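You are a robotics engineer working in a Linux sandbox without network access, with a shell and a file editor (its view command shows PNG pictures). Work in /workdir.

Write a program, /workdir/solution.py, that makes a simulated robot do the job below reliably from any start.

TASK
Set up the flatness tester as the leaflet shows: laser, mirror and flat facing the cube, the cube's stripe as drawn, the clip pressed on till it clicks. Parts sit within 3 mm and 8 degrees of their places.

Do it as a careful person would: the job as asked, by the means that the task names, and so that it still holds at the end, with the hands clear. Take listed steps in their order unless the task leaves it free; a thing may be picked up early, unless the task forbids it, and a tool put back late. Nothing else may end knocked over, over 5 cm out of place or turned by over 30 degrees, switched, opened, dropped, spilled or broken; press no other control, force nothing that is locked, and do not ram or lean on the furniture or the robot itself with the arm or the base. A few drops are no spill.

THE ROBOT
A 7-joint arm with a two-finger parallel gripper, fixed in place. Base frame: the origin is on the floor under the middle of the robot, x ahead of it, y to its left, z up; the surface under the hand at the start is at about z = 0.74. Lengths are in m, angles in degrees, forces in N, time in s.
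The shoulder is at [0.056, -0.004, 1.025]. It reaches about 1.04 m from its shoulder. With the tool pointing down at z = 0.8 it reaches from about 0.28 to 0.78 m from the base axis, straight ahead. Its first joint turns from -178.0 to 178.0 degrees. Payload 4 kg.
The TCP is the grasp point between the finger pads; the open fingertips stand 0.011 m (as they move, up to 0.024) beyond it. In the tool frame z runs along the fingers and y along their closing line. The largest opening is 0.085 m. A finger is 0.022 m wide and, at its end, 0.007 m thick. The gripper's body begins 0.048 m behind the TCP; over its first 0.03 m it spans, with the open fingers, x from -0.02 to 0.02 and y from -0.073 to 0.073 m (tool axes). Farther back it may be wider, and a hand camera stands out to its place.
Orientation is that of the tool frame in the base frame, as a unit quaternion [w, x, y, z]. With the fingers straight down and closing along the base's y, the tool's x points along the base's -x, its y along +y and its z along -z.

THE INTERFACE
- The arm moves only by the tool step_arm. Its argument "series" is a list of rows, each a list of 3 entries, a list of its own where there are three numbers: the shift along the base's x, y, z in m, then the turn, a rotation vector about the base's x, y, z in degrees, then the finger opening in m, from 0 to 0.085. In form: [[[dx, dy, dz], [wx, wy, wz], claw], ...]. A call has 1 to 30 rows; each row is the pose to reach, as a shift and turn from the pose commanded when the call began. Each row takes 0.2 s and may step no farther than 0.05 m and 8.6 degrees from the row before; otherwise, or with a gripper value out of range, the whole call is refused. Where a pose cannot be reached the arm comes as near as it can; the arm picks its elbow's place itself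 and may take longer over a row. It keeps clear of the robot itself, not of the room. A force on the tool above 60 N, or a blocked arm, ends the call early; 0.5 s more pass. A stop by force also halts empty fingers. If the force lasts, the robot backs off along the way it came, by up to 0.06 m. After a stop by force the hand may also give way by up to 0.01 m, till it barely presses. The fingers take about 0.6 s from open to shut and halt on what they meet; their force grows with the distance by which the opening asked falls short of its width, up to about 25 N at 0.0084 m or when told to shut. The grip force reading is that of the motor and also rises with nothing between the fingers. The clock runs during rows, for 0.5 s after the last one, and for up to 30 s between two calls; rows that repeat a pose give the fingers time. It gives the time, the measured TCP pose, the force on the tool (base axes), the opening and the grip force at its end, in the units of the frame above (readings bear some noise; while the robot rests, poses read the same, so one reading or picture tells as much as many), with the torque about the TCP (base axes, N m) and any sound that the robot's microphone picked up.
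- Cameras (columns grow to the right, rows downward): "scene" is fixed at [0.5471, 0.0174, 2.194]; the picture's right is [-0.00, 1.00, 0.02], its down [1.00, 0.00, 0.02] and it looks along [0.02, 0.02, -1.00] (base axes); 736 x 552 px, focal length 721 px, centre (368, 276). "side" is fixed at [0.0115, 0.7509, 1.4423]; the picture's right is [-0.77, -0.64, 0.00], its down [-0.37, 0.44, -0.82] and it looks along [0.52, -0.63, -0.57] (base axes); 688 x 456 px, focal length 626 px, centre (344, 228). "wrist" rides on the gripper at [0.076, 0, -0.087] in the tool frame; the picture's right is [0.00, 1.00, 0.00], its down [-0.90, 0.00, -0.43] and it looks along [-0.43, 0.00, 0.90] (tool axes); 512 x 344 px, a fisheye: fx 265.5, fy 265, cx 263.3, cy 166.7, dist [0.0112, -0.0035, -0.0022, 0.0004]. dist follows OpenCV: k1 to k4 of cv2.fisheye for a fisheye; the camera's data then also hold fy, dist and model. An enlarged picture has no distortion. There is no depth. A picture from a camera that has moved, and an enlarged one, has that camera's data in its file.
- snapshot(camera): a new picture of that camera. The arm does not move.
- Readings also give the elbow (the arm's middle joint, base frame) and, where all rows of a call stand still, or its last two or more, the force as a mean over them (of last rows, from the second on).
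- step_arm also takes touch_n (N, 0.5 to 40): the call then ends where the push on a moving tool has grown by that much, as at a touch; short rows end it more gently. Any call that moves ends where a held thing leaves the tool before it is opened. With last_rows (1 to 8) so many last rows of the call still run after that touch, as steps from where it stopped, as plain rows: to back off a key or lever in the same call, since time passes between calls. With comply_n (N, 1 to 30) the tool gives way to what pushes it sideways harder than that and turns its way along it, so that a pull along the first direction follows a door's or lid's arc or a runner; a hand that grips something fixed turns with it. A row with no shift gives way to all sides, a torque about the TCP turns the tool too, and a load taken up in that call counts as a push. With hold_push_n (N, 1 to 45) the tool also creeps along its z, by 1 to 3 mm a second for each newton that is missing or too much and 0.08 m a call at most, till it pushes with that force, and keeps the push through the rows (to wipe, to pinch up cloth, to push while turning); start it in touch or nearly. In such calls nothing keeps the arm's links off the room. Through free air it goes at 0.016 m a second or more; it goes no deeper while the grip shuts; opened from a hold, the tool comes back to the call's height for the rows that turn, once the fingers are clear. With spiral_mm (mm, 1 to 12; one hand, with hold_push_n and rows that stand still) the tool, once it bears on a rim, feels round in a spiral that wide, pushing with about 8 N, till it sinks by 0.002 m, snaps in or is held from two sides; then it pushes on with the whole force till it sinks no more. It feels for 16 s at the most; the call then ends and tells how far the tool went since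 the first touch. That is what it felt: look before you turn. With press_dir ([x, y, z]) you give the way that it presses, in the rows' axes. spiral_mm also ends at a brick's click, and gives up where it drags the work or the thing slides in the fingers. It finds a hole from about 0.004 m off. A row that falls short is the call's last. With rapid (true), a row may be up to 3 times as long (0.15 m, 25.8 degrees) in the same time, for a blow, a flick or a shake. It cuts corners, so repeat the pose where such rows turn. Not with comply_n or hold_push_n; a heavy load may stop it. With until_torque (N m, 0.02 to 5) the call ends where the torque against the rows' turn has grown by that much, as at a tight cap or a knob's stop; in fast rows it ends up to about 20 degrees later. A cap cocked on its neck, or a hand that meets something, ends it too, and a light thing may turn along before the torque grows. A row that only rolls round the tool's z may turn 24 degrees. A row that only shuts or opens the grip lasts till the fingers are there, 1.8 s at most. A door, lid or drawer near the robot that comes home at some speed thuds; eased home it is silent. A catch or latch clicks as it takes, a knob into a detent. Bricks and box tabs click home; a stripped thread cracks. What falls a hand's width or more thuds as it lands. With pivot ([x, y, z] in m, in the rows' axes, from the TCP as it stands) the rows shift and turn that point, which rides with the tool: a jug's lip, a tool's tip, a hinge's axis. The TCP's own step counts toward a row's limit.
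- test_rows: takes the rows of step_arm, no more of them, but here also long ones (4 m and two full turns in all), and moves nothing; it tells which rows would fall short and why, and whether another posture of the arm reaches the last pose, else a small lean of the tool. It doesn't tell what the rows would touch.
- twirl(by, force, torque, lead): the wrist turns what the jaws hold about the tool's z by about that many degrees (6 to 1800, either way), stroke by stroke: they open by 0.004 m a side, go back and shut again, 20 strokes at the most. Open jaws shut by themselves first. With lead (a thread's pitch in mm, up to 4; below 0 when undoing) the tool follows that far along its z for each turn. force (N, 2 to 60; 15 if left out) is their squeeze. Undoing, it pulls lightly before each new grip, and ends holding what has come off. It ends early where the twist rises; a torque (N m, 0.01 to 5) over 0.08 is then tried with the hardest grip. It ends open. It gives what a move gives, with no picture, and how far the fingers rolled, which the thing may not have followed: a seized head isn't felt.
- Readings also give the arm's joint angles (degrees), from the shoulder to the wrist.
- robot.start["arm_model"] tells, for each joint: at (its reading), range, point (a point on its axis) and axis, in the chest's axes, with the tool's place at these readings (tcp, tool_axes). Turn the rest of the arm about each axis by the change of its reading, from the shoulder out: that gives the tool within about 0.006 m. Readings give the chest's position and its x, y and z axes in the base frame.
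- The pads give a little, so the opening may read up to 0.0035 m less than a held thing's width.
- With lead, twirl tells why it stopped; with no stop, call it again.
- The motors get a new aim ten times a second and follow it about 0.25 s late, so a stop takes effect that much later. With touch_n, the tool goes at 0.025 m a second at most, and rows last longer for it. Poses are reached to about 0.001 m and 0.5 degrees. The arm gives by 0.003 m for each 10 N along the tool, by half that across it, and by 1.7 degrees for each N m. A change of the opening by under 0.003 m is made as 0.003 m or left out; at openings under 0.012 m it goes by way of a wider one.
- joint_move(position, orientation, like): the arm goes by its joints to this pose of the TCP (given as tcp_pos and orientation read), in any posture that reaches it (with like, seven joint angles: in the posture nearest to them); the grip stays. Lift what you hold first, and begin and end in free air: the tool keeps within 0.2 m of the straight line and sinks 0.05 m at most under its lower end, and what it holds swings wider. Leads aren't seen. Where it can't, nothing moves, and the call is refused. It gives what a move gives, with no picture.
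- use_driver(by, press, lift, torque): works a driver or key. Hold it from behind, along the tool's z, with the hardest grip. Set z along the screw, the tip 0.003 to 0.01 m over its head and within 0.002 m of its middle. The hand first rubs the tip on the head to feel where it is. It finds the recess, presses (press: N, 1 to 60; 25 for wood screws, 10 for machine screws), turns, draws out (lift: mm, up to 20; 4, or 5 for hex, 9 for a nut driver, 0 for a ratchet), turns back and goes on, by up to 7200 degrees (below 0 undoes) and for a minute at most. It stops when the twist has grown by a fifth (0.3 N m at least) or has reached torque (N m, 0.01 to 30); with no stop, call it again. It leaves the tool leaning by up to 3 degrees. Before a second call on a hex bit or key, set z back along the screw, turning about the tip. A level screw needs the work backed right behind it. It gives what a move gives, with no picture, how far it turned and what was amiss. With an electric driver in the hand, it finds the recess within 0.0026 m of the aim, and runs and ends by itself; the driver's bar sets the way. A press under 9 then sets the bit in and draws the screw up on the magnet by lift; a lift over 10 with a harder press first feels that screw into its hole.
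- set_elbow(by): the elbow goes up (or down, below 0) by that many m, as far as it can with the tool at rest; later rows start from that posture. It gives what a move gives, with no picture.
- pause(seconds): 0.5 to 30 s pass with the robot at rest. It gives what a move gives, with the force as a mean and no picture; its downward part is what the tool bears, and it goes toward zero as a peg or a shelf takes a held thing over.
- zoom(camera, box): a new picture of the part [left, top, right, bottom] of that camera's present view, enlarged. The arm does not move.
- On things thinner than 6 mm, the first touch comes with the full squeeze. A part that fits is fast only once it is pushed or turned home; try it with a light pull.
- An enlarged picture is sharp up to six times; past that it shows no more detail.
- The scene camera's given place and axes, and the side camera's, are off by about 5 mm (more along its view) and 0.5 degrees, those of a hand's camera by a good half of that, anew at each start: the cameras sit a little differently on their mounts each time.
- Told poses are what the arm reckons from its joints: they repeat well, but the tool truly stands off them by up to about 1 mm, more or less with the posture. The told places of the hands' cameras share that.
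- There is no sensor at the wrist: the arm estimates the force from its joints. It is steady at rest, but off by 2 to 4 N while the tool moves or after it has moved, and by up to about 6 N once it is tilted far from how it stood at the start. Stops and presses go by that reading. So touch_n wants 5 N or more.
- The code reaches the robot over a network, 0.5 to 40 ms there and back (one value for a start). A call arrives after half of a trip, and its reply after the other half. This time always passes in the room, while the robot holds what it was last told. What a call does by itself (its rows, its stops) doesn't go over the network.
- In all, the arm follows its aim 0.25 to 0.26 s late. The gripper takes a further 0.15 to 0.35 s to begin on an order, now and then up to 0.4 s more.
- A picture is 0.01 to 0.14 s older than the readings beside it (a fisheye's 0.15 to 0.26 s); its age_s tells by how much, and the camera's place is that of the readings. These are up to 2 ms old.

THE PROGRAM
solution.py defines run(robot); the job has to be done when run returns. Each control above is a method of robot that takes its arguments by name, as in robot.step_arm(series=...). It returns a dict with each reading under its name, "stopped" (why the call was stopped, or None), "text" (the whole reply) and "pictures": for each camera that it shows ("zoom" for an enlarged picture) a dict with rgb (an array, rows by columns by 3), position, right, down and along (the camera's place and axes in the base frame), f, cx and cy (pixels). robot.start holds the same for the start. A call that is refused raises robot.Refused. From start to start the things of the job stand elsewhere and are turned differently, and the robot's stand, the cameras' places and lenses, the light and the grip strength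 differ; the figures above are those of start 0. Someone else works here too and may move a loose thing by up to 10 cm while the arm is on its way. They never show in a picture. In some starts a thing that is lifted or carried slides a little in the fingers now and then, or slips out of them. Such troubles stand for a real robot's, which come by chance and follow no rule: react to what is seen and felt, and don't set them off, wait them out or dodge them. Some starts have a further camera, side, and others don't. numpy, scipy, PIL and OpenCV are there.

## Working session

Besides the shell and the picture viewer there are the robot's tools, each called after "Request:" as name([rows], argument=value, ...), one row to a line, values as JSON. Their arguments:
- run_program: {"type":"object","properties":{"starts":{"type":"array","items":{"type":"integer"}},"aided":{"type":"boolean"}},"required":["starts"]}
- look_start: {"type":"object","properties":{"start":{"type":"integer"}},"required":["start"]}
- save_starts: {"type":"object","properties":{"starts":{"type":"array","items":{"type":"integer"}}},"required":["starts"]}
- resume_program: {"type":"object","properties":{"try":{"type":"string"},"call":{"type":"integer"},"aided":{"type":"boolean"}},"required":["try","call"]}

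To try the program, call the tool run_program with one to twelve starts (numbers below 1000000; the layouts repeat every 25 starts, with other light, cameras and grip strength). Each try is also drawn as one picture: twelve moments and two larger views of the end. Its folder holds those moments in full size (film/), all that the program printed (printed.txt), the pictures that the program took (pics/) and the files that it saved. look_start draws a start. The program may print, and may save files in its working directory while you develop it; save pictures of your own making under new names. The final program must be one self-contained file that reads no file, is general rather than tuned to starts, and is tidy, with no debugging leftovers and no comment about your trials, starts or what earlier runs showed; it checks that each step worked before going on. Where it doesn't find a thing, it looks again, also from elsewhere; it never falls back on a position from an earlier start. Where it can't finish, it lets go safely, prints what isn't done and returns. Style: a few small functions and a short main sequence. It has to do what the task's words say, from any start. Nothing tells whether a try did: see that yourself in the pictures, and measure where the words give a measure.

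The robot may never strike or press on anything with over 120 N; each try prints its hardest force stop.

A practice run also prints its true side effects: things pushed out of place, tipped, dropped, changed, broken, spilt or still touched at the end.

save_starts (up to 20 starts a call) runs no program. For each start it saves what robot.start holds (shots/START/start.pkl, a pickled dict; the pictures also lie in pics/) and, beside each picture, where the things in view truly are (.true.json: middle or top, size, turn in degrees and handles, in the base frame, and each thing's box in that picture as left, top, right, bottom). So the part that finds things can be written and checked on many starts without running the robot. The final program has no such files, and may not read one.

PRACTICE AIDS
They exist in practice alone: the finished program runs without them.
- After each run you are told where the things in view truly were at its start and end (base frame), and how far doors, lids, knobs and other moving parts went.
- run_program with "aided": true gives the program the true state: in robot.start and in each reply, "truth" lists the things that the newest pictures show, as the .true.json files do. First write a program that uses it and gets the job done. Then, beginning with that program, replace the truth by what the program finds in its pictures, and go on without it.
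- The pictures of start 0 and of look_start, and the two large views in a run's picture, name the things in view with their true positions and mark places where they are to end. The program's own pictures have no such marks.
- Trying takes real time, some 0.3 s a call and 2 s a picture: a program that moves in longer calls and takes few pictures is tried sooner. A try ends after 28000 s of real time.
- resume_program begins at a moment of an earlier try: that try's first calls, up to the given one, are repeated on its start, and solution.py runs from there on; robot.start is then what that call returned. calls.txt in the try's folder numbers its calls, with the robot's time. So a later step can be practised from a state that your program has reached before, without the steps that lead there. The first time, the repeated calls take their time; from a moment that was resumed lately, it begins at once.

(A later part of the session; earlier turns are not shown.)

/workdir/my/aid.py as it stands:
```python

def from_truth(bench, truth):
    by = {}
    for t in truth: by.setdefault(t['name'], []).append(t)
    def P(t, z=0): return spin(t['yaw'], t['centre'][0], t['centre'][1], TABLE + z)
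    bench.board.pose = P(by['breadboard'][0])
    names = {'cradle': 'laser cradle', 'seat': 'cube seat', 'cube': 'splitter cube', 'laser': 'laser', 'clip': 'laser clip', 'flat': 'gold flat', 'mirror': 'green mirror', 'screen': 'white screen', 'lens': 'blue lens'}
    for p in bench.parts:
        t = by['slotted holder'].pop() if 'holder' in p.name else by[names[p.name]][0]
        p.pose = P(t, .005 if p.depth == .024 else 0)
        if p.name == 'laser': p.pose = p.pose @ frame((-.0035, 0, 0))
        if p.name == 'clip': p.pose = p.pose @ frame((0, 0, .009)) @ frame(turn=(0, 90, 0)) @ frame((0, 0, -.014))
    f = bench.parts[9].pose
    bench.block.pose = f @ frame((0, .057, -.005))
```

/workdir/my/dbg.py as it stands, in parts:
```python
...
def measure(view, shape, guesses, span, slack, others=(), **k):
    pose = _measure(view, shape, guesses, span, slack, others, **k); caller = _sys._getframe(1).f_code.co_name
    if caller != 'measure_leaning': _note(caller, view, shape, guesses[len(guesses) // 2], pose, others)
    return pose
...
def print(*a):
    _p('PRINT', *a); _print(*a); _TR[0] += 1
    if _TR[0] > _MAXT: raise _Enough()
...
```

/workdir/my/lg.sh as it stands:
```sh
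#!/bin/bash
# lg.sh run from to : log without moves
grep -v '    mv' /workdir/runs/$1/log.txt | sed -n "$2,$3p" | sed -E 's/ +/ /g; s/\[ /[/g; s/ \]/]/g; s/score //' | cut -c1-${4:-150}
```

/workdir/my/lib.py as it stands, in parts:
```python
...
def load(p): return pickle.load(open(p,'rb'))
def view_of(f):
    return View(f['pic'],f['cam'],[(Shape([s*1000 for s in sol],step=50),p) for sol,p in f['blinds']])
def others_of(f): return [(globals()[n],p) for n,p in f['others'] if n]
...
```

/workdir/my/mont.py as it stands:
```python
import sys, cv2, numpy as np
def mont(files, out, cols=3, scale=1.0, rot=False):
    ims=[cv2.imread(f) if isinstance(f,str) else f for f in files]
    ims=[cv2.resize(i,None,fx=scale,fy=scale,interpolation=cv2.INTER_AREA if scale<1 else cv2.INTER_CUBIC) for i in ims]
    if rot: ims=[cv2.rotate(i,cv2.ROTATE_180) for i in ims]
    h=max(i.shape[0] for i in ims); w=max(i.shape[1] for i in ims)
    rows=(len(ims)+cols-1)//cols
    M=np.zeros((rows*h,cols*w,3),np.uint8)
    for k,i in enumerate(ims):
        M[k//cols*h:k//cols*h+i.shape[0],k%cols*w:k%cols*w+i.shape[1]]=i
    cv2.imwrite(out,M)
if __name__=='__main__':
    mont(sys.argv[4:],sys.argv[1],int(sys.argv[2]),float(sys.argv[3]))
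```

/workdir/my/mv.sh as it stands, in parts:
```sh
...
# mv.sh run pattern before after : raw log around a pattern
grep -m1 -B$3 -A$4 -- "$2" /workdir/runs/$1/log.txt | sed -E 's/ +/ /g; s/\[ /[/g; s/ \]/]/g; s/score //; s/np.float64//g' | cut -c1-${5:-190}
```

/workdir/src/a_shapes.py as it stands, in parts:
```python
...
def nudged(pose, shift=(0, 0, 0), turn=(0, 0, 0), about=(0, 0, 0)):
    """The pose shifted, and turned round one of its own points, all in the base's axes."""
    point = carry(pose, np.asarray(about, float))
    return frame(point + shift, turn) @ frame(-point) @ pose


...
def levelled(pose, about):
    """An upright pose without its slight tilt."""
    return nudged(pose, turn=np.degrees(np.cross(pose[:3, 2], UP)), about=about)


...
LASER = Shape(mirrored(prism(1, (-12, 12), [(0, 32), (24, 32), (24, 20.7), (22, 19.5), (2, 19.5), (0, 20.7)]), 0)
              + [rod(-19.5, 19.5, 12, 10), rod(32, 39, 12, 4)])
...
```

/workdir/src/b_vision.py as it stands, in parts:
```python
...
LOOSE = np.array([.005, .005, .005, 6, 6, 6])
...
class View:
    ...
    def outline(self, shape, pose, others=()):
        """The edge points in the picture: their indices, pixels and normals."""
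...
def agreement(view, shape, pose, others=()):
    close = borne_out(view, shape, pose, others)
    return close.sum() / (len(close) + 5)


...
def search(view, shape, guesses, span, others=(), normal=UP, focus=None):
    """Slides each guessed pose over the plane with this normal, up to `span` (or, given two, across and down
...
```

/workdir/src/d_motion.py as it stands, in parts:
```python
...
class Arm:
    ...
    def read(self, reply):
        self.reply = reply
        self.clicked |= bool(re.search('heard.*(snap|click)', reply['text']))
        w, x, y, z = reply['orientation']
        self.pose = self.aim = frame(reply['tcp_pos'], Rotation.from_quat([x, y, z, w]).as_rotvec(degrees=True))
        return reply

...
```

Request:
run_program(starts=[1,2,7,8,9,10,11,29])

```text
start 1: the program ran to its end; ended at 1442 s after 623 calls; force stops 0; side effects: none; picture: runs/018_start1/film.png
truly, at the start (base frame, m): breadboard middle [0.676, -0.031, 0.752], turned -92.0 degrees; slotted holder middle [0.367, -0.133, 0.757], turned 31.0 degrees; gold flat middle [0.554, -0.244, 0.768], turned -88.0 degrees; slotted holder middle [0.736, -0.242, 0.757], turned 70.0 degrees; blue lens middle [0.592, -0.243, 0.768], turned -88.0 degrees; slotted holder middle [0.382, -0.231, 0.757], turned 102.0 degrees; white screen middle [0.63, -0.242, 0.768], turned -88.0 degrees; slotted holder middle [0.811, -0.398, 0.757], turned 53.0 degrees; green mirror middle [0.668, -0.241, 0.768], turned -88.0 degrees; cube seat middle [0.648, 0.281, 0.753], turned 125.0 degrees; splitter cube middle [0.482, 0.05, 0.752], turned -33.0 degrees; laser cradle middle [0.457, 0.28, 0.756], turned 98.0 degrees; laser middle [0.812, 0.232, 0.752], turned -128.0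 degrees; laser clip middle [0.49, 0.148, 0.749], turned -77.0 degrees; slotted block middle [0.611, -0.243, 0.749], turned -88.0 degrees; disk rest middle [0.555, -0.405, 0.752], turned 90.0 degrees
truly, at the end (base frame, m): breadboard middle [0.648, 0.036, 0.752], turned -93.0 degrees; slotted holder middle [0.642, -0.072, 0.773], turned 177.0 degrees; gold flat middle [0.717, 0.002, 0.789], turned -93.0 degrees; slotted holder middle [0.577, 0.009, 0.773], turned 87.0 degrees; blue lens middle [0.649, 0.069, 0.789], turned 177.0 degrees; slotted holder middle [0.649, 0.068, 0.773], turned -3.0 degrees; white screen middle [0.577, 0.009, 0.789], turned -93.0 degrees; slotted holder middle [0.717, 0.002, 0.773], turned -93.0 degrees; green mirror middle [0.643, -0.072, 0.789], turned 177.0 degrees; cube seat middle [0.646, 0.006, 0.769], turned 87.0 degrees; splitter cube middle [0.646, 0.006, 0.788], turned -93.0 degrees; laser cradle middle [0.466, 0.179, 0.756], turned 120.0 degrees; laser middle [0.469, 0.176, 0.772], turned -60.0 degrees; laser clip middle [0.466, 0.179, 0.774], turned -60.0 degrees; slotted block middle [0.611, -0.243, 0.749], turned -88.0 degrees; blue plug middle [0.483, 0.363, 0.747], turned 0.0 degrees
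Looking again: the board is not where it was
Looking again: the flat holder has slid too far in the fingers
Looking again: the laser has left its place
Looking again: the cradle is not where it was
Looking again: the cradle was not found
Looking again: the cradle was not found
enough

start 2: the program ran to its end; ended at 771 s after 333 calls; force stops 0; side effects: none; picture: runs/018_start2/film.png
truly, at the start (base frame, m): breadboard middle [0.735, 0.033, 0.752], turned -90.0 degrees; slotted holder middle [0.658, -0.234, 0.757], turned 100.0 degrees; gold flat middle [0.669, -0.149, 0.768], turned -96.0 degrees; slotted holder middle [0.548, -0.043, 0.757], turned -82.0 degrees; blue lens middle [0.706, -0.153, 0.768], turned -96.0 degrees; slotted holder middle [0.614, -0.155, 0.757], turned 66.0 degrees; white screen middle [0.744, -0.157, 0.768], turned -96.0 degrees; slotted holder middle [0.772, -0.285, 0.757], turned 93.0 degrees; green mirror middle [0.782, -0.161, 0.768], turned -96.0 degrees; cube seat middle [0.476, 0.161, 0.753], turned -74.0 degrees; splitter cube middle [0.661, 0.211, 0.752], turned 82.0 degrees; laser cradle middle [0.757, 0.343, 0.756], turned 161.0 degrees; laser middle [0.564, 0.334, 0.752], turned 121.0 degrees; laser clip middle [0.538, 0.028, 0.749], turned 120.0 degrees
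truly, at the end (base frame, m): breadboard middle [0.735, 0.033, 0.752], turned -90.0 degrees; slotted holder middle [0.735, -0.076, 0.773], turned 180.0 degrees; gold flat middle [0.806, 0.002, 0.789], turned -90.0 degrees; slotted holder middle [0.806, 0.002, 0.773], turned -90.0 degrees; blue lens middle [0.736, 0.065, 0.789], turned 0.0 degrees; slotted holder middle [0.665, 0.002, 0.773], turned 90.0 degrees; white screen middle [0.666, 0.002, 0.789], turned -90.0 degrees; slotted holder middle [0.736, 0.065, 0.773], turned -180.0 degrees; green mirror middle [0.736, -0.076, 0.789], turned 180.0 degrees; cube seat middle [0.736, 0.002, 0.769], turned -90.0 degrees; splitter cube middle [0.736, 0.003, 0.788], turned 90.0 degrees; laser cradle middle [0.736, 0.13, 0.772], turned 90.0 degrees; laser middle [0.735, 0.127, 0.788], turned -90.0 degrees; laser clip middle [0.736, 0.13, 0.79], turned -90.0 degrees
The flatness tester is set up.

start 7: the program ran to its end; ended at 921 s after 396 calls; force stops 0; side effects: none; picture: runs/018_start7/film.png
truly, at the start (base frame, m): breadboard middle [0.627, 0.152, 0.752], turned -92.0 degrees; slotted holder middle [0.69, -0.116, 0.757], turned 38.0 degrees; gold flat middle [0.496, -0.041, 0.768], turned -110.0 degrees; slotted holder middle [0.829, -0.085, 0.757], turned 142.0 degrees; blue lens middle [0.532, -0.053, 0.768], turned -110.0 degrees; slotted holder middle [0.369, -0.043, 0.757], turned -179.0 degrees; white screen middle [0.568, -0.066, 0.768], turned -110.0 degrees; slotted holder middle [0.432, 0.068, 0.757], turned 119.0 degrees; green mirror middle [0.604, -0.079, 0.768], turned -110.0 degrees; cube seat middle [0.676, 0.462, 0.753], turned -176.0 degrees; splitter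 cube middle [0.447, 0.436, 0.752], turned -138.0 degrees; laser cradle middle [0.471, 0.365, 0.756], turned -34.0 degrees; laser middle [0.587, 0.42, 0.752], turned 145.0 degrees; laser clip middle [0.437, 0.16, 0.749], turned -70.0 degrees; disk rest middle [0.505, -0.255, 0.752], turned 90.0 degrees; disk rest middle [0.505, -0.31, 0.752], turned 90.0 degrees
truly, at the end (base frame, m): breadboard middle [0.627, 0.152, 0.752], turned -92.0 degrees; slotted holder middle [0.696, 0.12, 0.773], turned -92.0 degrees; gold flat middle [0.697, 0.12, 0.789], turned -92.0 degrees; slotted holder middle [0.628, 0.185, 0.773], turned -2.0 degrees; blue lens middle [0.628, 0.184, 0.789], turned -2.0 degrees; slotted holder middle [0.556, 0.125, 0.773], turned -92.0 degrees; white screen middle [0.557, 0.125, 0.789], turned -92.0 degrees; slotted holder middle [0.624, 0.044, 0.773], turned -2.0 degrees; green mirror middle [0.624, 0.044, 0.789], turned 178.0 degrees; cube seat middle [0.626, 0.122, 0.769], turned -92.0 degrees; splitter cube middle [0.627, 0.122, 0.788], turned 88.0 degrees; laser cradle middle [0.63, 0.25, 0.772], turned -92.0 degrees; laser middle [0.63, 0.247, 0.788], turned -92.0 degrees; laser clip middle [0.63, 0.25, 0.79], turned -92.0 degrees; slotted block middle [0.55, -0.06, 0.749], turned -110.0 degrees; disk rest middle [0.505, -0.255, 0.752], turned 90.0 degrees
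Looking again: stopped in row 9: the held thing left the tool; the commanded pose is now the measured one
solution.py:1362: UserWarning: Gimbal lock detected. Setting third angle to zero since it is not possible to uniquely determine all angles.
  k, target, final = self.plan(part)
The flatness tester is set up.

start 8: the program ran to its end; ended at 831 s after 360 calls; force stops 0; side effects: none; picture: runs/018_start8/film.png
truly, at the start (base frame, m): breadboard middle [0.638, 0.08, 0.752], turned -94.0 degrees; slotted holder middle [0.482, -0.148, 0.757], turned 12.0 degrees; gold flat middle [0.551, -0.171, 0.768], turned -79.0 degrees; slotted holder middle [0.462, 0.071, 0.757], turned 143.0 degrees; blue lens middle [0.588, -0.164, 0.768], turned -79.0 degrees; slotted holder middle [0.785, -0.015, 0.757], turned 68.0 degrees; white screen middle [0.626, -0.156, 0.768], turned -79.0 degrees; slotted holder middle [0.779, 0.14, 0.757], turned 83.0 degrees; green mirror middle [0.663, -0.149, 0.768], turned -79.0 degrees; cube seat middle [0.41, 0.215, 0.753], turned 150.0 degrees; splitter cube middle [0.506, 0.353, 0.752], turned 133.0 degrees; laser cradle middle [0.596, 0.334, 0.756], turned -52.0 degrees; laser middle [0.746, 0.377, 0.752], turned 65.0 degrees; laser clip middle [0.565, 0.403, 0.749], turned -103.0 degrees; black plug middle [0.342, 0.463, 0.747], turned 0.0 degrees; yellow plug middle [0.295, 0.463, 0.747], turned 0.0 degrees
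truly, at the end (base frame, m): breadboard middle [0.638, 0.08, 0.752], turned -94.0 degrees; slotted holder middle [0.707, 0.045, 0.773], turned -94.0 degrees; gold flat middle [0.707, 0.045, 0.789], turned -94.0 degrees; slotted holder middle [0.641, 0.113, 0.773], turned -4.0 degrees; blue lens middle [0.641, 0.113, 0.789], turned 176.0 degrees; slotted holder middle [0.567, 0.054, 0.773], turned 86.0 degrees; white screen middle [0.567, 0.054, 0.789], turned -94.0 degrees; slotted holder middle [0.631, -0.028, 0.773], turned 176.0 degrees; green mirror middle [0.632, -0.028, 0.789], turned 176.0 degrees; cube seat middle [0.637, 0.05, 0.769], turned 86.0 degrees; splitter cube middle [0.637, 0.051, 0.788], turned 86.0 degrees; laser cradle middle [0.645, 0.178, 0.772], turned -93.0 degrees; laser middle [0.645, 0.174, 0.788], turned -93.0 degrees; laser clip middle [0.645, 0.178, 0.79], turned -94.0 degrees; slotted block middle [0.607, -0.16, 0.749], turned -79.0 degrees
The flatness tester is set up.

start 9: the program ran to its end; ended at 993 s after 444 calls; force stops 0; side effects: none; picture: runs/018_start9/film.png
truly, at the start (base frame, m): breadboard middle [0.618, 0.093, 0.752], turned -99.0 degrees; slotted holder middle [0.414, 0.086, 0.757], turned 83.0 degrees; gold flat middle [0.559, -0.123, 0.768], turned -79.0 degrees; slotted holder middle [0.83, -0.221, 0.757], turned -75.0 degrees; blue lens middle [0.596, -0.116, 0.768], turned -79.0 degrees; slotted holder middle [0.341, -0.068, 0.757], turned 157.0 degrees; white screen middle [0.634, -0.109, 0.768], turned -79.0 degrees; slotted holder middle [0.796, -0.121, 0.757], turned 136.0 degrees; green mirror middle [0.671, -0.102, 0.768], turned -79.0 degrees; cube seat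 middle [0.507, 0.354, 0.753], turned -83.0 degrees; splitter cube middle [0.686, 0.368, 0.752], turned -112.0 degrees; laser cradle middle [0.441, 0.165, 0.756], turned 93.0 degrees; laser middle [0.615, 0.334, 0.752], turned -13.0 degrees; laser clip middle [0.337, 0.294, 0.749], turned 58.0 degrees; slotted block middle [0.615, -0.113, 0.749], turned -79.0 degrees
truly, at the end (base frame, m): breadboard middle [0.608, 0.152, 0.752], turned -99.0 degrees; slotted holder middle [0.534, 0.134, 0.773], turned 81.0 degrees; gold flat middle [0.673, 0.111, 0.789], turned -99.0 degrees; slotted holder middle [0.673, 0.111, 0.773], turned -99.0 degrees; blue lens middle [0.613, 0.185, 0.789], turned 170.0 degrees; slotted holder middle [0.613, 0.185, 0.773], turned -10.0 degrees; white screen middle [0.534, 0.134, 0.789], turned -99.0 degrees; slotted holder middle [0.591, 0.045, 0.773], turned 171.0 degrees; green mirror middle [0.591, 0.045, 0.789], turned 171.0 degrees; cube seat middle [0.603, 0.123, 0.769], turned -100.0 degrees; splitter cube middle [0.603, 0.123, 0.788], turned -100.0 degrees; laser cradle middle [0.624, 0.249, 0.772], turned 81.0 degrees; laser middle [0.623, 0.246, 0.788], turned -99.0 degrees; laser clip middle [0.624, 0.249, 0.79], turned -99.0 degrees; slotted block middle [0.615, -0.113, 0.749], turned -79.0 degrees
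Looking again: the board is not where it was
Looking again: the arm fell short
The flatness tester is set up.

start 10: the program ran to its end; ended at 1647 s after 682 calls; force stops 0; side effects: none; picture: runs/018_start10/film.png
truly, at the start (base frame, m): breadboard middle [0.617, 0.102, 0.752], turned -88.0 degrees; slotted holder middle [0.455, 0.073, 0.757], turned 178.0 degrees; gold flat middle [0.503, -0.136, 0.768], turned -110.0 degrees; slotted holder middle [0.394, 0.136, 0.757], turned 77.0 degrees; blue lens middle [0.538, -0.149, 0.768], turned -110.0 degrees; slotted holder middle [0.409, -0.047, 0.757], turned -143.0 degrees; white screen middle [0.574, -0.162, 0.768], turned -110.0 degrees; slotted holder middle [0.37, -0.138, 0.757], turned 70.0 degrees; green mirror middle [0.61, -0.175, 0.768], turned -110.0 degrees; cube seat middle [0.692, 0.418, 0.753], turned -123.0 degrees; splitter cube middle [0.434, 0.262, 0.752], turned 67.0 degrees; laser cradle middle [0.351, 0.231, 0.756], turned 136.0 degrees; laser middle [0.618, 0.322, 0.752], turned -97.0 degrees; laser clip middle [0.758, 0.316, 0.749], turned -11.0 degrees; slotted block middle [0.556, -0.155, 0.749], turned -110.0 degrees; leaflet middle [0.857, 0.02, 0.873], turned -92.0 degrees
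truly, at the end (base frame, m): breadboard middle [0.617, 0.102, 0.752], turned -88.0 degrees; slotted holder middle [0.689, 0.074, 0.773], turned -88.0 degrees; gold flat middle [0.689, 0.074, 0.789], turned -88.0 degrees; slotted holder middle [0.616, 0.135, 0.773], turned 2.0 degrees; blue lens middle [0.616, 0.135, 0.789], turned -178.0 degrees; slotted holder middle [0.549, 0.069, 0.773], turned -88.0 degrees; white screen middle [0.549, 0.069, 0.789], turned -88.0 degrees; slotted holder middle [0.621, -0.006, 0.773], turned -178.0 degrees; green mirror middle [0.621, -0.006, 0.789], turned -178.0 degrees; cube seat middle [0.619, 0.072, 0.769], turned 92.0 degrees; splitter cube middle [0.619, 0.072, 0.788], turned 92.0 degrees; laser cradle middle [0.462, 0.258, 0.756], turned 1.0 degrees; laser middle [0.459, 0.257, 0.772], turned -180.0 degrees; laser clip middle [0.462, 0.258, 0.774], turned 1.0 degrees; hose chart middle [0.823, 0.72, 0.873], turned -90.0 degrees; blue plug middle [0.433, 0.463, 0.747], turned 0.0 degrees
solution.py:1362: UserWarning: Gimbal lock detected. Setting third angle to zero since it is not possible to uniquely determine all angles.
  k, target, final = self.plan(part)
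Looking again: the laser has left its place
Looking again: the cradle is not where it was
Looking again: the cradle was not found
Looking again: the arm fell short
Looking again: the cradle was not found
Looking again: the cradle was not found
enough

start 11: the program ran to its end; ended at 1199 s after 534 calls; force stops 0; side effects: none; picture: runs/018_start11/film.png
truly, at the start (base frame, m): breadboard middle [0.699, 0.142, 0.752], turned -88.0 degrees; slotted holder middle [0.533, -0.037, 0.757], turned -80.0 degrees; gold flat middle [0.65, -0.097, 0.768], turned -87.0 degrees; slotted holder middle [0.823, -0.226, 0.757], turned -74.0 degrees; blue lens middle [0.688, -0.096, 0.768], turned -87.0 degrees; slotted holder middle [0.388, -0.219, 0.757], turned -59.0 degrees; white screen middle [0.726, -0.094, 0.768], turned -87.0 degrees; slotted holder middle [0.47, -0.089, 0.757], turned 14.0 degrees; green mirror middle [0.764, -0.092, 0.768], turned -87.0 degrees; cube seat middle [0.48, 0.284, 0.753], turned -4.0 degrees; splitter cube middle [0.798, 0.389, 0.752], turned -114.0 degrees; laser cradle middle [0.559, 0.523, 0.756], turned 32.0 degrees; laser middle [0.428, 0.178, 0.752], turned -151.0 degrees; laser clip middle [0.528, 0.19, 0.749], turned -48.0 degrees
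truly, at the end (base frame, m): breadboard middle [0.699, 0.142, 0.752], turned -88.0 degrees; slotted holder middle [0.63, 0.109, 0.773], turned -88.0 degrees; gold flat middle [0.771, 0.114, 0.789], turned -88.0 degrees; slotted holder middle [0.703, 0.034, 0.773], turned 2.0 degrees; blue lens middle [0.698, 0.174, 0.789], turned 2.0 degrees; slotted holder middle [0.698, 0.174, 0.773], turned -178.0 degrees; white screen middle [0.631, 0.109, 0.789], turned -88.0 degrees; slotted holder middle [0.77, 0.114, 0.773], turned -88.0 degrees; green mirror middle [0.703, 0.034, 0.789], turned -178.0 degrees; cube seat middle [0.7, 0.112, 0.769], turned -88.0 degrees; splitter cube middle [0.7, 0.112, 0.788], turned -88.0 degrees; laser cradle middle [0.517, 0.132, 0.756], turned 2.0 degrees; laser middle [0.514, 0.132, 0.772], turned -178.0 degrees; laser clip middle [0.517, 0.132, 0.774], turned -177.0 degrees; slotted block middle [0.707, -0.095, 0.749], turned -87.0 degrees; leaflet middle [0.916, 0.126, 0.873], turned -91.0 degrees
Looking again: the laser has left its place
Looking again: the cradle is not where it was
Looking again: the cradle was not found
Looking again: the arm fell short
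Looking again: the arm fell short
Looking again: the arm fell short
enough

start 29: the program ran to its end; ended at 848 s after 360 calls; force stops 0; side effects: none; picture: runs/018_start29/film.png
truly, at the start (base frame, m): breadboard middle [0.509, 0.029, 0.752], turned 174.0 degrees; slotted holder middle [0.782, -0.211, 0.757], turned 46.0 degrees; gold flat middle [0.573, -0.129, 0.768], turned -97.0 degrees; slotted holder middle [0.436, -0.138, 0.757], turned 22.0 degrees; blue lens middle [0.611, -0.133, 0.768], turned -97.0 degrees; slotted holder middle [0.735, 0.088, 0.757], turned 81.0 degrees; white screen middle [0.649, -0.138, 0.768], turned -97.0 degrees; slotted holder middle [0.735, -0.032, 0.757], turned -125.0 degrees; green mirror middle [0.686, -0.142, 0.768], turned -97.0 degrees; cube seat middle [0.41, 0.214, 0.753], turned 110.0 degrees; splitter cube middle [0.759, 0.185, 0.752], turned 67.0 degrees; laser cradle middle [0.68, 0.182, 0.756], turned -126.0 degrees; laser middle [0.609, 0.272, 0.752], turned 108.0 degrees; laser clip middle [0.808, 0.353, 0.749], turned 121.0 degrees; red plug middle [0.389, 0.413, 0.747], turned 0.0 degrees; black plug middle [0.342, 0.413, 0.747], turned 0.0 degrees
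truly, at the end (base frame, m): breadboard middle [0.509, 0.029, 0.752], turned 174.0 degrees; slotted holder middle [0.542, 0.025, 0.773], turned -96.0 degrees; gold flat middle [0.472, -0.038, 0.789], turned 174.0 degrees; slotted holder middle [0.402, 0.04, 0.773], turned 84.0 degrees; blue lens middle [0.541, 0.025, 0.789], turned -96.0 degrees; slotted holder middle [0.472, -0.037, 0.773], turned -6.0 degrees; white screen middle [0.488, 0.102, 0.789], turned -6.0 degrees; slotted holder middle [0.487, 0.102, 0.773], turned 174.0 degrees; green mirror middle [0.402, 0.04, 0.789], turned 84.0 degrees; cube seat middle [0.48, 0.032, 0.769], turned 174.0 degrees; splitter cube middle [0.48, 0.032, 0.788], turned 174.0 degrees; laser cradle middle [0.607, 0.018, 0.772], turned -6.0 degrees; laser middle [0.604, 0.019, 0.788], turned 174.0 degrees; laser clip middle [0.607, 0.018, 0.79], turned 174.0 degrees; slotted block middle [0.63, -0.136, 0.749], turned -97.0 degrees
solution.py:1362: UserWarning: Gimbal lock detected. Setting third angle to zero since it is not possible to uniquely determine all angles.
  k, target, final = self.plan(part)
The flatness tester is set up.
```

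```bash
cd /workdir; for s in 1 10 11 2 7 8 9 29; do echo == $s; grep 'LASER score\|PRESS\|PRINT\|INSTALL laser' runs/018_start$s/log.txt | grep -v best | sed -n '/INSTALL laser/,$p' | sed -E 's/ +/ /g; s/\[ /[/g; s/ \]/]/g; s/score //; s/moved.*//' | head -14; done
```

```text
== 1
[1347] INSTALL laser
[1352] fit#80 locate LASER 0.88/299 [814.1 233.2 737.9] [-127.7 0. -0.] 
[1370] fit#84 locate LASER 0.89/296 [654. 132.5 776.2] [-93.2 0.1 -0.6] 
[1422] PRESS clip
[1457] PRINT Looking again: the flat holder has slid too far in the fingers
[1700] fit#144 locate LASER 0.47/64 [652.7 132.5 776.2] [-91. 0. -0.4] 
[1703] fit#145 lean LASER 0.83/272 [654.9 132.4 776.2] [-93.1 0.2 7.8] 
[1703] PRINT Looking again: the laser has left its place
[1712] fit#148 locate LASER 0.84/266 [654.5 134.1 776.2] [-93.1 0.2 7.7] 
[1721] INSTALL laser
[1724] fit#153 locate LASER 0.84/219 [654.6 132.4 776.3] [-93.1 0. 7.7] 
[1733] PRINT Looking again: the cradle is not where it was
[1901] PRINT Looking again: the cradle was not found
[1991] fit#197 locate LASER 0.15/-106 [467.6 170.2 739.5] [-68.3 0. -0.1] 
== 10
[1243] INSTALL laser
[1251] fit#56 locate LASER 0.72/195 [617.4 324.1 737.3] [-97. -0.1 -0.1] 
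[1268] fit#60 locate LASER 0.88/263 [613.9 200.3 775.4] [-87.9 -0. -0.1] 
[1390] PRESS clip
[1635] fit#116 locate LASER 0.37/21 [612.1 200.5 775.] [-85.6 -0.1 0.1] 
[1637] fit#117 lean LASER 0.80/251 [615.5 200.7 775.3] [-87.7 -0. 11.2] 
[1637] PRINT Looking again: the laser has left its place
[1653] fit#120 locate LASER 0.85/282 [615.2 199.8 775.6] [-87.7 0. 11.2] 
[1664] INSTALL laser
[1667] fit#125 locate LASER 0.77/185 [615.6 200.1 775.2] [-87.7 0. 11.2] 
[1677] PRINT Looking again: the cradle is not where it was
[1855] PRINT Looking again: the cradle was not found
[1938] PRINT Looking again: the arm fell short
[2045] fit#173 locate LASER 0.17/-96 [463.2 254.6 741.7] [-179.4 4.8 -0.1] 
== 11
[1191] INSTALL laser
[1196] fit#52 locate LASER 0.83/253 [429.6 178.7 740.3] [-150.6 -0.2 -0.1] 
[1216] fit#56 locate LASER 0.57/118 [695.5 238.6 776.4] [-90.7 -0.1 0.1] 
[1219] fit#57 lean LASER 0.82/276 [696.3 238.7 776.4] [-87.8 -0.2 6.3] 
[1224] fit#58 locate LASER 0.85/222 [695.7 238.7 774.8] [-87.7 -0.2 6.4] 
[1241] fit#62 locate LASER 0.63/147 [694.1 237.6 776.] [-88.2 -0.1 0.2] 
[1246] fit#63 lean LASER 0.84/270 [695.7 237.6 776.] [-87.5 -0.2 5.] 
[1252] fit#64 locate LASER 0.74/240 [694.9 238.6 775.6] [-87.5 -0.2 5.1] 
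[1271] fit#68 locate LASER 0.80/244 [694.8 238.7 775.2] [-87. -0.1 -0.3] 
[1334] PRESS clip
[1585] fit#121 locate LASER 0.52/78 [695.6 238.1 775.8] [-91.7 0. -0.3] 
[1587] fit#122 lean LASER 0.85/259 [696.8 238.1 775.7] [-87.8 -0.2 7.7] 
[1587] PRINT Looking again: the laser has left its place
[1597] fit#125 locate LASER 0.82/253 [696.4 238.6 775.1] [-87.8 -0.1 7.6] 
== 2
[1148] INSTALL laser
[1153] fit#52 locate LASER 0.73/190 [566.1 329.7 738.9] [121.1 -0.1 0.] 
[1173] fit#56 locate LASER 0.86/257 [737. 129.8 778.5] [-89.6 -0.2 -0.4] 
[1218] PRESS clip
[1457] fit#107 locate LASER 0.54/88 [736.3 129.8 777.2] [-93.6 -0.3 -0.3] 
[1459] fit#108 lean LASER 0.84/254 [737.4 129.8 777.1] [-90.1 -0.3 6.9] 
[1491] PRINT The flatness tester is set up.
== 7
[1178] INSTALL laser
[1183] fit#51 locate LASER 0.75/213 [589.3 417.2 738.2] [145.2 -0.1 0.] 
[1189] PRINT Looking again: stopped in row 9: the held thing left the tool; the commanded pose is now the measured one
[1224] fit#53 locate LASER 0.61/169 [597.4 394.8 740.1] [154.6 0. -0.1] 
[1229] fit#54 lean LASER 0.65/193 [597.5 394.9 740.1] [154.6 0.1 -0.3] 
[1234] fit#55 locate LASER 0.79/268 [592.1 383.7 752.5] [154.5 0. 89.9] 
[1235] INSTALL laser
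[1261] fit#56 locate LASER 0.80/227 [592.2 383.4 751.8] [154.6 0. 89.9] 
[1282] fit#59 locate LASER 0.88/294 [424.1 256. 772.6] [-81.2 -89.9 1.1] 
[1299] fit#60 locate LASER 0.83/273 [424.4 255.6 772.4] [-119.7 -89.9 39.7] 
[1319] fit#64 locate LASER 0.60/132 [630.3 251.5 776.6] [-93.7 -0. -0.1] 
[1323] fit#65 lean LASER 0.84/249 [629.2 251.6 776.6] [-91.6 0.1 -5.6] 
[1329] fit#66 locate LASER 0.88/278 [628.9 251.1 776.] [-91.7 0.1 -5.5] 
[1345] fit#70 locate LASER 0.63/167 [629.3 250.8 776.8] [-91.8 0. 0.1] 
== 8
[1139] INSTALL laser
[1143] fit#53 locate LASER 0.72/187 [744.2 374.8 739.7] [65.3 0.1 0.] 
[1164] fit#57 locate LASER 0.55/111 [645.2 178.9 775.1] [-95.5 -0.1 -0.2] 
[1165] fit#58 lean LASER 0.85/256 [643.8 178.9 775.2] [-94. -0.1 -5.5] 
[1171] fit#59 locate LASER 0.83/252 [643.9 178.4 774.2] [-93.9 -0.1 -5.5] 
[1188] fit#63 locate LASER 0.61/155 [644.7 178.4 776.1] [-93.9 0.1 0.1] 
[1193] fit#64 lean LASER 0.83/288 [645.9 178.2 775.7] [-93.8 -0.1 7.1] 
[1197] fit#65 locate LASER 0.82/288 [645.5 178.2 775.] [-93.7 -0. 7.] 
[1215] fit#69 locate LASER 0.66/190 [643.7 178. 774.9] [-93.9 -0. 0.1] 
[1218] fit#70 lean LASER 0.81/282 [644.3 178. 774.8] [-93.9 -0.1 3.7] 
[1283] PRESS clip
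[1523] fit#121 locate LASER 0.80/226 [644.8 178.9 775.9] [-93.2 0.1 4.2] 
[1556] PRINT The flatness tester is set up.
== 9
[1380] INSTALL laser
[1385] fit#78 locate LASER 0.79/275 [611.1 333.4 738.1] [-13.1 -0. -0.3] 
[1404] fit#82 locate LASER 0.63/167 [624.5 248.8 775.2] [-99.4 -0. 0.2] 
[1406] fit#83 lean LASER 0.85/296 [625.2 248.7 775.1] [-99.1 -0.1 4.1] 
[1453] PRESS clip
[1689] fit#134 locate LASER 0.74/191 [625.1 248.7 775.1] [-99. -0. 4.3] 
[1717] PRINT The flatness tester is set up.
== 29
[1188] INSTALL laser
[1192] fit#52 locate LASER 0.75/213 [609.1 268. 739.2] [108.1 -0.1 -0.] 
[1212] fit#56 locate LASER 0.71/185 [607.5 17.8 776.9] [173.3 -0.1 0.2] 
[1365] PRESS clip
[1616] fit#114 locate LASER 0.79/188 [607.7 19.3 776.2] [173.7 -0.2 2.6] 
[1646] PRINT The flatness tester is set up.
```

```bash
cd /workdir; cat > my/t22.py <<'E'
exec(open('/workdir/my/lib.py').read())
import re
for run in sys.argv[1:]:
    R='/workdir/runs/'+run+'/'; F=load(R+'fits.pkl'); L=open(R+'log.txt').read().split('\n')
    t=0; clock={}; ev={}; last=''
    for l in L:
        m=re.search(r' t(\d+) ',l)
        if m and ' mv' in l: t=int(m.group(1))
        m=re.search(r'\] (INSTALL .*|PRESS|RELEASE|PICK)',l)
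        if m: last=m.group(1)
        m=re.search(r'fit#(\d+)',l)
        if m: clock[int(m.group(1))]=t; ev[int(m.group(1))]=last
    print('==',run); pose=None; seen=set(); out=[]
    for f in F:
        if f['name']=='LASER' and f['caller'] in('locate','lean') and abs(f['pose'][2,3]-.776)<.004 and f['pose'][2,2]>.9 and f['score']>.7 and pose is None: pose=f['pose']
        if pose is None or f['caller']=='best': continue
        key=f['pic']['rgb'].tobytes()[:3000]
        if key in seen: continue
        seen.add(key); v=view_of(f)
        oth=[(s,p) for s,p in others_of(f) if s is not LASER]+([(globals()[f['name']],f['pose'])] if f['name'] in('CLIP','CRADLE') else [])
        if len(v.outline(LASER,pose,oth)[0])<120: continue
        lev=levelled(pose,LASER.middle)
        g=[nudged(lev,turn=lev[:3,0]*r,about=LASER.middle) for r in range(-12,13,4)]
        p=measure(v,LASER,g,.003,LOOSE/2,oth); a=agreement(v,LASER,p,oth)
        if a>.6: out.append('#%d %s/%s t%d: %.1f (%.2f)'%(f['n'],ev[f['n']][:7],f['name'][:5],clock[f['n']],Rotation.from_matrix(p[:3,:3]).as_euler('ZYX',degrees=True)[2],a))
    print(' | '.join(out[:16]))
E
python3 my/t22.py 018_start1 018_start10 018_start11 018_start2 018_start29 018_start9 2>&1
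```

```text
== 018_start1
#84 RELEASE/LASER t661: -0.9 (0.91) | #88 PICK/CRADL t692: -0.7 (0.92) | #89 RELEASE/CLIP t700: 6.9 (0.92) | #90 PRESS/CLIP t715: 7.4 (0.92) | #98 RELEASE/BOARD t757: 7.1 (0.65) | #119 PICK/BOARD t844: 7.7 (0.78) | #140 RELEASE/CLEAR t942: 7.7 (0.75) | #141 RELEASE/CRADL t944: 7.6 (0.88) | #144 RELEASE/LASER t950: 7.8 (0.83) | #146 RELEASE/BOARD t955: 7.6 (0.61) | #147 RELEASE/CLEAR t957: 7.7 (0.75) | #148 RELEASE/LASER t958: 7.7 (0.84) | #149 RELEASE/CRADL t960: 7.6 (0.83) | #150 RELEASE/CLIP t961: 7.7 (0.89) | #153 PICK/LASER t967: 7.6 (0.85)
== 018_start10
#60 RELEASE/LASER t555: -0.2 (0.88) | #68 PICK/CRADL t630: -0.1 (0.90) | #69 RELEASE/CLIP t639: 11.2 (0.89) | #71 PRESS/CLIP t655: 11.2 (0.89) | #91 PICK/BOARD t737: 10.9 (0.71) | #113 RELEASE/CRADL t836: 11.2 (0.88) | #116 RELEASE/LASER t842: 11.2 (0.80) | #118 RELEASE/BOARD t857: 11.0 (0.67) | #119 RELEASE/CLEAR t859: 11.2 (0.73) | #120 RELEASE/LASER t862: 11.2 (0.85) | #121 RELEASE/CRADL t864: 11.2 (0.86) | #123 RELEASE/CLIP t867: 11.2 (0.91) | #124 RELEASE/HOLDE t869: 11.2 (0.87) | #125 PICK/LASER t872: 10.9 (0.80)
== 018_start11
#57 RELEASE/LASER t516: 6.3 (0.82) | #58 PICK/LASER t520: 6.7 (0.63) | #62 RELEASE/LASER t535: 5.1 (0.81) | #64 PICK/LASER t541: 5.2 (0.75) | #68 RELEASE/LASER t558: -0.8 (0.83) | #72 PICK/CRADL t594: -0.6 (0.91) | #73 RELEASE/CLIP t603: 6.2 (0.90) | #74 PRESS/CLIP t617: 6.8 (0.94) | #96 PICK/BOARD t710: 6.6 (0.80) | #118 RELEASE/CRADL t811: 7.7 (0.89) | #121 RELEASE/LASER t817: 7.7 (0.85) | #123 RELEASE/BOARD t822: 7.3 (0.71) | #125 RELEASE/LASER t826: 7.5 (0.82) | #126 RELEASE/CRADL t828: 7.6 (0.90) | #127 RELEASE/CLIP t829: 7.7 (0.93) | #129 PICK/LASER t834: 7.8 (0.89)
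== 018_start2
#56 RELEASE/LASER t509: -1.0 (0.88) | #60 PICK/CRADL t533: -1.0 (0.91) | #61 RELEASE/CLIP t541: 6.2 (0.88) | #62 PRESS/CLIP t556: 6.5 (0.91) | #104 RELEASE/CRADL t736: 6.9 (0.92) | #107 RELEASE/LASER t741: 6.7 (0.86) | #109 RELEASE/CLIP t745: 6.9 (0.91) | #117 RELEASE/CLEAR t766: 7.3 (0.72)
== 018_start29
#56 RELEASE/LASER t509: 2.3 (0.89) | #68 PICK/CRADL t607: 2.5 (0.89) | #69 RELEASE/CLIP t615: 3.0 (0.88) | #70 PRESS/CLIP t629: 3.7 (0.90) | #89 PICK/BOARD t713: 5.8 (0.88) | #111 RELEASE/CRADL t815: 4.4 (0.92) | #114 RELEASE/LASER t821: 4.6 (0.84) | #115 RELEASE/CLIP t823: 4.7 (0.92) | #123 RELEASE/CLEAR t842: 9.2 (0.70)
== 018_start9
#83 RELEASE/LASER t716: 4.1 (0.85) | #87 PICK/CRADL t746: 3.9 (0.88) | #88 RELEASE/CLIP t755: 4.7 (0.86) | #89 PRESS/CLIP t770: 4.6 (0.91) | #108 PICK/BOARD t856: 5.0 (0.81) | #130 RELEASE/CRADL t960: 5.3 (0.83) | #134 RELEASE/LASER t968: 5.3 (0.80) | #135 RELEASE/CLIP t970: 5.4 (0.85) | #139 RELEASE/HOLDE t981: 5.4 (0.76) | #143 RELEASE/CLEAR t988: 5.7 (0.75)
```

```bash
cd /workdir; for s in 1 9; do echo == $s; my/lg.sh 018_start$s 1 600 140| grep -B7 -A8 'board is not where' | grep -v 'best\|MEASURE'; done; echo; my/lg.sh 018_start1 1 600 170 | grep -B10 -A14 'slid too far'; for s in 9 10 11; do grep -B2 'fell short' runs/018_start$s/log.txt | sed -E 's/ +/ /g' | cut -c1-330; done
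```

```text
== 1
[1084] fit#37 locate CRADLE 0.86/437 [456.3 279.1 741.] [97.6 0. 0.1] moved [0. -0.5 0.5] [0. 0. -0.]
[1089] INSERT
[1095] -> held True [1.8 0.1 36.6] [-90.1 -0. 175.]
[1095] fit#40 line_up BOARD_CLOSE 0.05/-91 [669.8 -32.9 740.4] [-91.9 0. -0.] moved [-6.2 -1.1 0.3] [0. 0. 0.3]
[1096] PRINT Looking again: the board is not where it was
[1096] FREE_HAND
[1098] PUT_DOWN
[1100] -> held True [1.8 0.1 36.6] [-90.1 0. 175.]
[1106] RELEASE
[1110] TAKE_STOCK
== 9
[1081] fit#35 locate CRADLE 0.84/425 [440.6 164.5 740.] [-87.3 -0.2 -0.2] moved [-0.4 0.3 0.1] [-0.1 0.1 0.1]
[1085] INSERT
[1091] -> held True [1.5 -0.3 37.1] [90.1 0. -174.9]
[1091] fit#38 line_up BOARD_CLOSE 0.24/-27 [625.4 97.5 738.7] [-98.6 -0. 0.] moved [7.3 5.7 -0.2] [-0. -0. 0.2]
[1091] PRINT Looking again: the board is not where it was
[1091] FREE_HAND
[1094] PUT_DOWN
[1096] -> held True [1.5 -0.3 37.2] [90.1 0. -174.8]
[1102] RELEASE
[1105] TAKE_STOCK

[1440] INSTALL flat holder
[1441] plan flat holder axis 0 costs 0.9 [('1.9', 0.0, [143.0, 25.0, -0.0]), ('3.5', 0.0, [177.0, 25.0, -0.0])] tcp [0. 13.5 36.6] [715.4 2.6 755.1] [86.9 -0. -0.] (True,
[1441] PICK flat holder
[1446] fit#92 locate HOLDER 0.80/331 [810.8 -398.8 738.8] [52.6 -0. -0.6] moved [-1.1 0.5 -1.9] [-0.6 -0.5 -0.5]
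[1451] INSERT
[1456] MEASURE_HELD
[1456] fit#93 best HOLDER 0.72/288 [-3.5 -0.4 39.2] [-90. 0.1 -155.] moved [2.9 -0.2 -4.2] [-0.1 -0.2 -0.1]
[1456] fit#94 best HOLDER 0.77/331 [-3.9 -0.3 39.] [-90. 0.1 -154.] moved [2.7 -0.1 -4.4] [-0.1 -1.2 -0.1]
[1456] -> held True [-3.9 -0.3 39.] [-90. 0.1 -154.]
[1457] fit#95 line_up BOARD_CLOSE 0.88/153 [647.9 35.6 739.7] [-93. -0. 0.] moved [0.8 -0.7 0.6] [-0. -0. 0.1]
[1457] PRINT Looking again: the flat holder has slid too far in the fingers
[1457] FREE_HAND
[1459] PUT_DOWN
[1461] MEASURE_HELD
[1461] fit#96 best HOLDER 0.74/308 [-3.9 -0.2 39.] [-90.1 0. -154.] moved [3.4 -0. -5.] [-0.1 -0. -0.1]
[1462] fit#97 best HOLDER 0.74/306 [-3.9 -0.2 38.9] [-90.1 0. -154.] moved [3.4 -0. -5.] [-0.1 -0. -0.1]
[1462] -> held True [-3.9 -0.2 39.] [-90.1 0. -154.]
[1470] RELEASE
[1475] UNTWIST
[1476] -> J [28.0, -5.8, -13.5, 118.2, 1.6, 47.7, -7.3]
[1476] TAKE_STOCK
[1481] fit#98 sight_board BOARD 0.94/543 [648. 36. 739.7] [-93.2 -0.2 -0.2] moved [0.2 0.4 -0.1] [-0.2 0.2 -0.2]
[1484] fit#99 locate SEAT 0.74/193 [645.3 6.3 756.6] [-93.3 -0.1 0.1] moved [-1.7 0.6 0.5] [-0.1 -0.1 -0.5]
[1487] fit#100 locate CUBE 0.96/223 [645.9 6.1 774.] [-92.5 -0.1 -0.2] moved [-1.2 1.5 -1.7] [0. 0.2 0.1]
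[1487] INSTALL flat holder
[1127] mv8 [ 360.3 386.3 1029.2] [-133 25 0] e [0.3 0.2 0.2] 0.2 F [-0.7, -1.0, 0.5] w85.2 J [175 -23 104 106 40 50 -40] t476 
[1129] mv6 [ 359.6 397.9 1025.2] [-132 25 0] e [ 6.9 -145.3 0.1] 13.2 F [1.2, -0.2, -0.4] w85.2 J [176 -33 93 106 55 58 -52] t477 ['out of reach, approached as far as the arm can: row 2 (row 2: joint 1 at its end (1 is at the shoulder); short']
[1129] PRINT Looking again: the arm fell short
[1935] fit#164 locate FACED_PLATE score 0.74/152 [689. 74.7 765.3] [-87.7 0.1 -0.1] moved [ 0.4 0.2 -0.4] [ 0.1 -0.2 -0.1]
[1938] mv29 [650.9 30.9 839. ] [-49 40 0] e [-1.1 0.4 0. ] 132.4 F [0.1, -0.2, 0.4] w84.8 J [ -11 83 -24 9 175 -118 -49] t1088 ['out of reach, approached as far as the arm can: row 12 (row 12: joint 5, 6 at its end (1 is at the shoulder); ']
[1938] PRINT Looking again: the arm fell short
[1813] mv8 [ 359.9 386.3 1029.3] [-133 25 0] e [-0.1 0.2 0.3] 0.1 F [0.3, -1.1, -1.9] w85.2 J [175 -23 103 106 41 50 -41] t991 
[1816] mv6 [ 359.9 398.8 1025.5] [-132 26 0] e [ 7.2 -144.4 0.4] 12.9 F [2.1, -0.4, -1.1] w85.2 J [175 -33 93 106 55 57 -52] t993 ['out of reach, approached as far as the arm can: row 2 (row 2: joint 1 at its end (1 is at the shoulder); short']
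[1816] PRINT Looking again: the arm fell short
--
[1907] fit#171 locate CLEAR_PLATE score 0.89/196 [629.3 108.1 765.2] [-87.7 0. 0.1] moved [ 0.1 -0.6 -0.1] [ 0. -0.1 -0.1]
[1910] mv29 [591.5 64.7 837.8] [-20 40 0] e [-1.1 -0.4 -1.3] 103.1 F [1.4, -1.1, 0.6] w85.2 J [ -2 76 -11 24 175 -117 -25] t1092 ['out of reach, approached as far as the arm can: row 16 (row 16: joint 5, 6 at its end (1 is at the shoulder); ']
[1910] PRINT Looking again: the arm fell short
--
[2003] fit#176 locate CLEAR_PLATE score 0.86/189 [630. 108. 764.3] [-87.8 0.1 0.1] moved [ 0.7 -0.2 -0.9] [ 0.1 0. -0.1]
[2006] mv29 [591.2 63.9 838.3] [-20 40 0] e [-1.2 -0.2 -0.5] 103.0 F [0.3, 1.5, -0.6] w85.2 J [ -2 76 -10 24 174 -118 -24] t1199 ['out of reach, approached as far as the arm can: row 16 (row 16: joint 5, 6 at its end (1 is at the shoulder); ']
[2006] PRINT Looking again: the arm fell short
```

```bash
cd /workdir; python3 - <<'E'
import re,glob
for f in sorted(glob.glob('runs/01[58]_start*/log.txt')):
    J=[(i,list(map(int,m.group(1).split()))) for i,l in enumerate(open(f)) for m in [re.search(r'mv\d+ .* J \[([^\]]*)\]',l)] if m]
    print(f[5:-8],len(J),'|J1|max',max(abs(j[0]) for _,j in J),'J2min',min(j[1] for _,j in J),'|J3|max',max(abs(j[2]) for _,j in J),'n(J6<0)',sum(j[5]<0 for _,j in J),'flips at',[i for (i,j),(_,k) in zip(J[1:],J) if j[5]<0<=k[5]],'n|J3|>80',sum(abs(j[2])>80 for _,j in J))
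E
grep -B22 -m1 'fell short' runs/018_start9/log.txt | grep -v fit# | sed -E 's/ +/ /g; s/ e \[.*J/ J/' | cut -c1-130;  grep -B12 -m1 'fell short' runs/018_start10/log.txt | sed -E 's/ +/ /g; s/ e \[.*J/ J/' | cut -c1-130
```

```text
015_start0 246 |J1|max 109 J2min -22 |J3|max 91 n(J6<0) 5 flips at [303] n|J3|>80 5
015_start3 177 |J1|max 166 J2min -44 |J3|max 175 n(J6<0) 0 flips at [] n|J3|>80 3
018_start1 387 |J1|max 84 J2min -14 |J3|max 71 n(J6<0) 0 flips at [] n|J3|>80 0
018_start10 412 |J1|max 114 J2min -12 |J3|max 130 n(J6<0) 5 flips at [672] n|J3|>80 1
018_start11 342 |J1|max 175 J2min -33 |J3|max 129 n(J6<0) 12 flips at [696, 733] n|J3|>80 8
018_start2 225 |J1|max 82 J2min -24 |J3|max 94 n(J6<0) 0 flips at [] n|J3|>80 1
018_start29 247 |J1|max 86 J2min -12 |J3|max 75 n(J6<0) 0 flips at [] n|J3|>80 0
018_start7 274 |J1|max 92 J2min -10 |J3|max 71 n(J6<0) 0 flips at [] n|J3|>80 0
018_start8 248 |J1|max 74 J2min -10 |J3|max 65 n(J6<0) 0 flips at [] n|J3|>80 0
018_start9 287 |J1|max 176 J2min -33 |J3|max 105 n(J6<0) 0 flips at [] n|J3|>80 8
[1095] MEASURE_HELD
[1096] -> held True [ 1.5 -0.3 37.2] [ 90.1 0. -174.8]
[1100] mv8 [451.7 217.7 796.8] [170 -5 0] J [ 49 44 35 102 -35 51 -7] t448 
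[1102] mv9 [452.2 217.7 777.1] [170 -5 0] J [ 48 46 34 102 -36 48 -6] t451 {'touch_n': 8} 
[1102] RELEASE
[1103] mv2 [452.1 217.6 777.1] [170 -5 0] J [ 48 46 34 102 -36 48 -6] t452 
[1104] mv3 [451.3 217.3 799.2] [170 -5 0] J [ 49 43 35 102 -34 51 -7] t453 
[1105] mv6 [451.1 217.2 869.6] [170 -5 0] J [ 51 36 38 98 -28 60 -12] t455 
[1105] TAKE_STOCK
[1107] mv9 [640.9 87.7 945.9] [170 -10 0] J [ 19 53 36 47 -29 96 -4] t458 
[1109] SURVEY
[1111] mv13 [ 305.1 255.8 1032. ] [-140 20 0] J [ 79 -7 27 119 9 48 -16] t461 
[1113] mv7 [ 392.5 68.7 1032.5] [-170 20 0] J [ 63 -13 42 121 16 50 -19] t463 
[1116] mv7 [ 374.3 -136.2 1031.5] [160 20 0] J [ 48 -19 55 121 25 52 -23] t465 
[1119] mv6 [ 457.4 -263.7 1028.4] [150 25 0] J [ 84 -19 105 108 30 45 -21] t467 
[1122] mv16 [ 525.7 -46. 1028.5] [175 25 0] J [109 -19 100 110 33 45 -29] t471 
[1124] mv8 [ 495.7 180.8 1028.8] [-160 25 0] J [140 -20 101 109 36 46 -34] t474 
[1127] mv8 [ 360.3 386.3 1029.2] [-133 25 0] J [175 -23 104 106 40 50 -40] t476 
[1129] mv6 [ 359.6 397.9 1025.2] [-132 25 0] J [176 -33 93 106 55 58 -52] t477 ['out of reach, approached as far as the arm can: r
[1129] PRINT Looking again: the arm fell short
[1889] mv8 [ 516.3 -389.6 1024.8] [143 35 0] J [-17 22 35 98 -34 32 33] t1041 
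[1892] mv5 [ 613.5 -462.2 1025. ] [143 40 0] J [-22 35 33 79 -41 35 33] t1043 
[1894] mv8 [ 726.3 -249.6 1025.1] [161 40 0] J [ -3 34 30 82 -37 32 30] t1045 
[1896] mv8 [ 767.4 -13.3 1024.6] [179 40 0] J [ 16 33 28 82 -33 30 25] t1048 
[1900] mv17 [ 733.6 224.5 1024.5] [-163 40 0] J [ 33 33 23 81 -24 30 16] t1052 
[1903] mv7 [ 629.4 440.3 1024.1] [-145 40 0] J [ 51 34 22 79 -21 30 12] t1054 
[1906] mv19 [ 461.9 613.2 1024.9] [-127 40 0] J [ 68 35 18 76 -15 31 6] t1059 
[1929] mv29 [ 518.2 -200. 795.7] [-130 40 0] J [-48 49 -2 99 127 -51 -42] t1078 
[1931] fit#163 locate BLOCK score 0.95/261 [ 556.5 -154.5 738. ] [-110. 0. 0.] moved [1. 0.6 0.5] [-0.2 -0.1 0.2]
[1934] mv22 [652. 30.5 838.8] [-130 40 0] J [-23 45 -12 99 121 -32 -65] t1084 
[1935] fit#164 locate FACED_PLATE score 0.74/152 [689. 74.7 765.3] [-87.7 0.1 -0.1] moved [ 0.4 0.2 -0.4] [ 0.1 -0.2 -0.1]
[1938] mv29 [650.9 30.9 839. ] [-49 40 0] J [ -11 83 -24 9 175 -118 -49] t1088 ['out of reach, approached as far as the arm can: r
[1938] PRINT Looking again: the arm fell short
```

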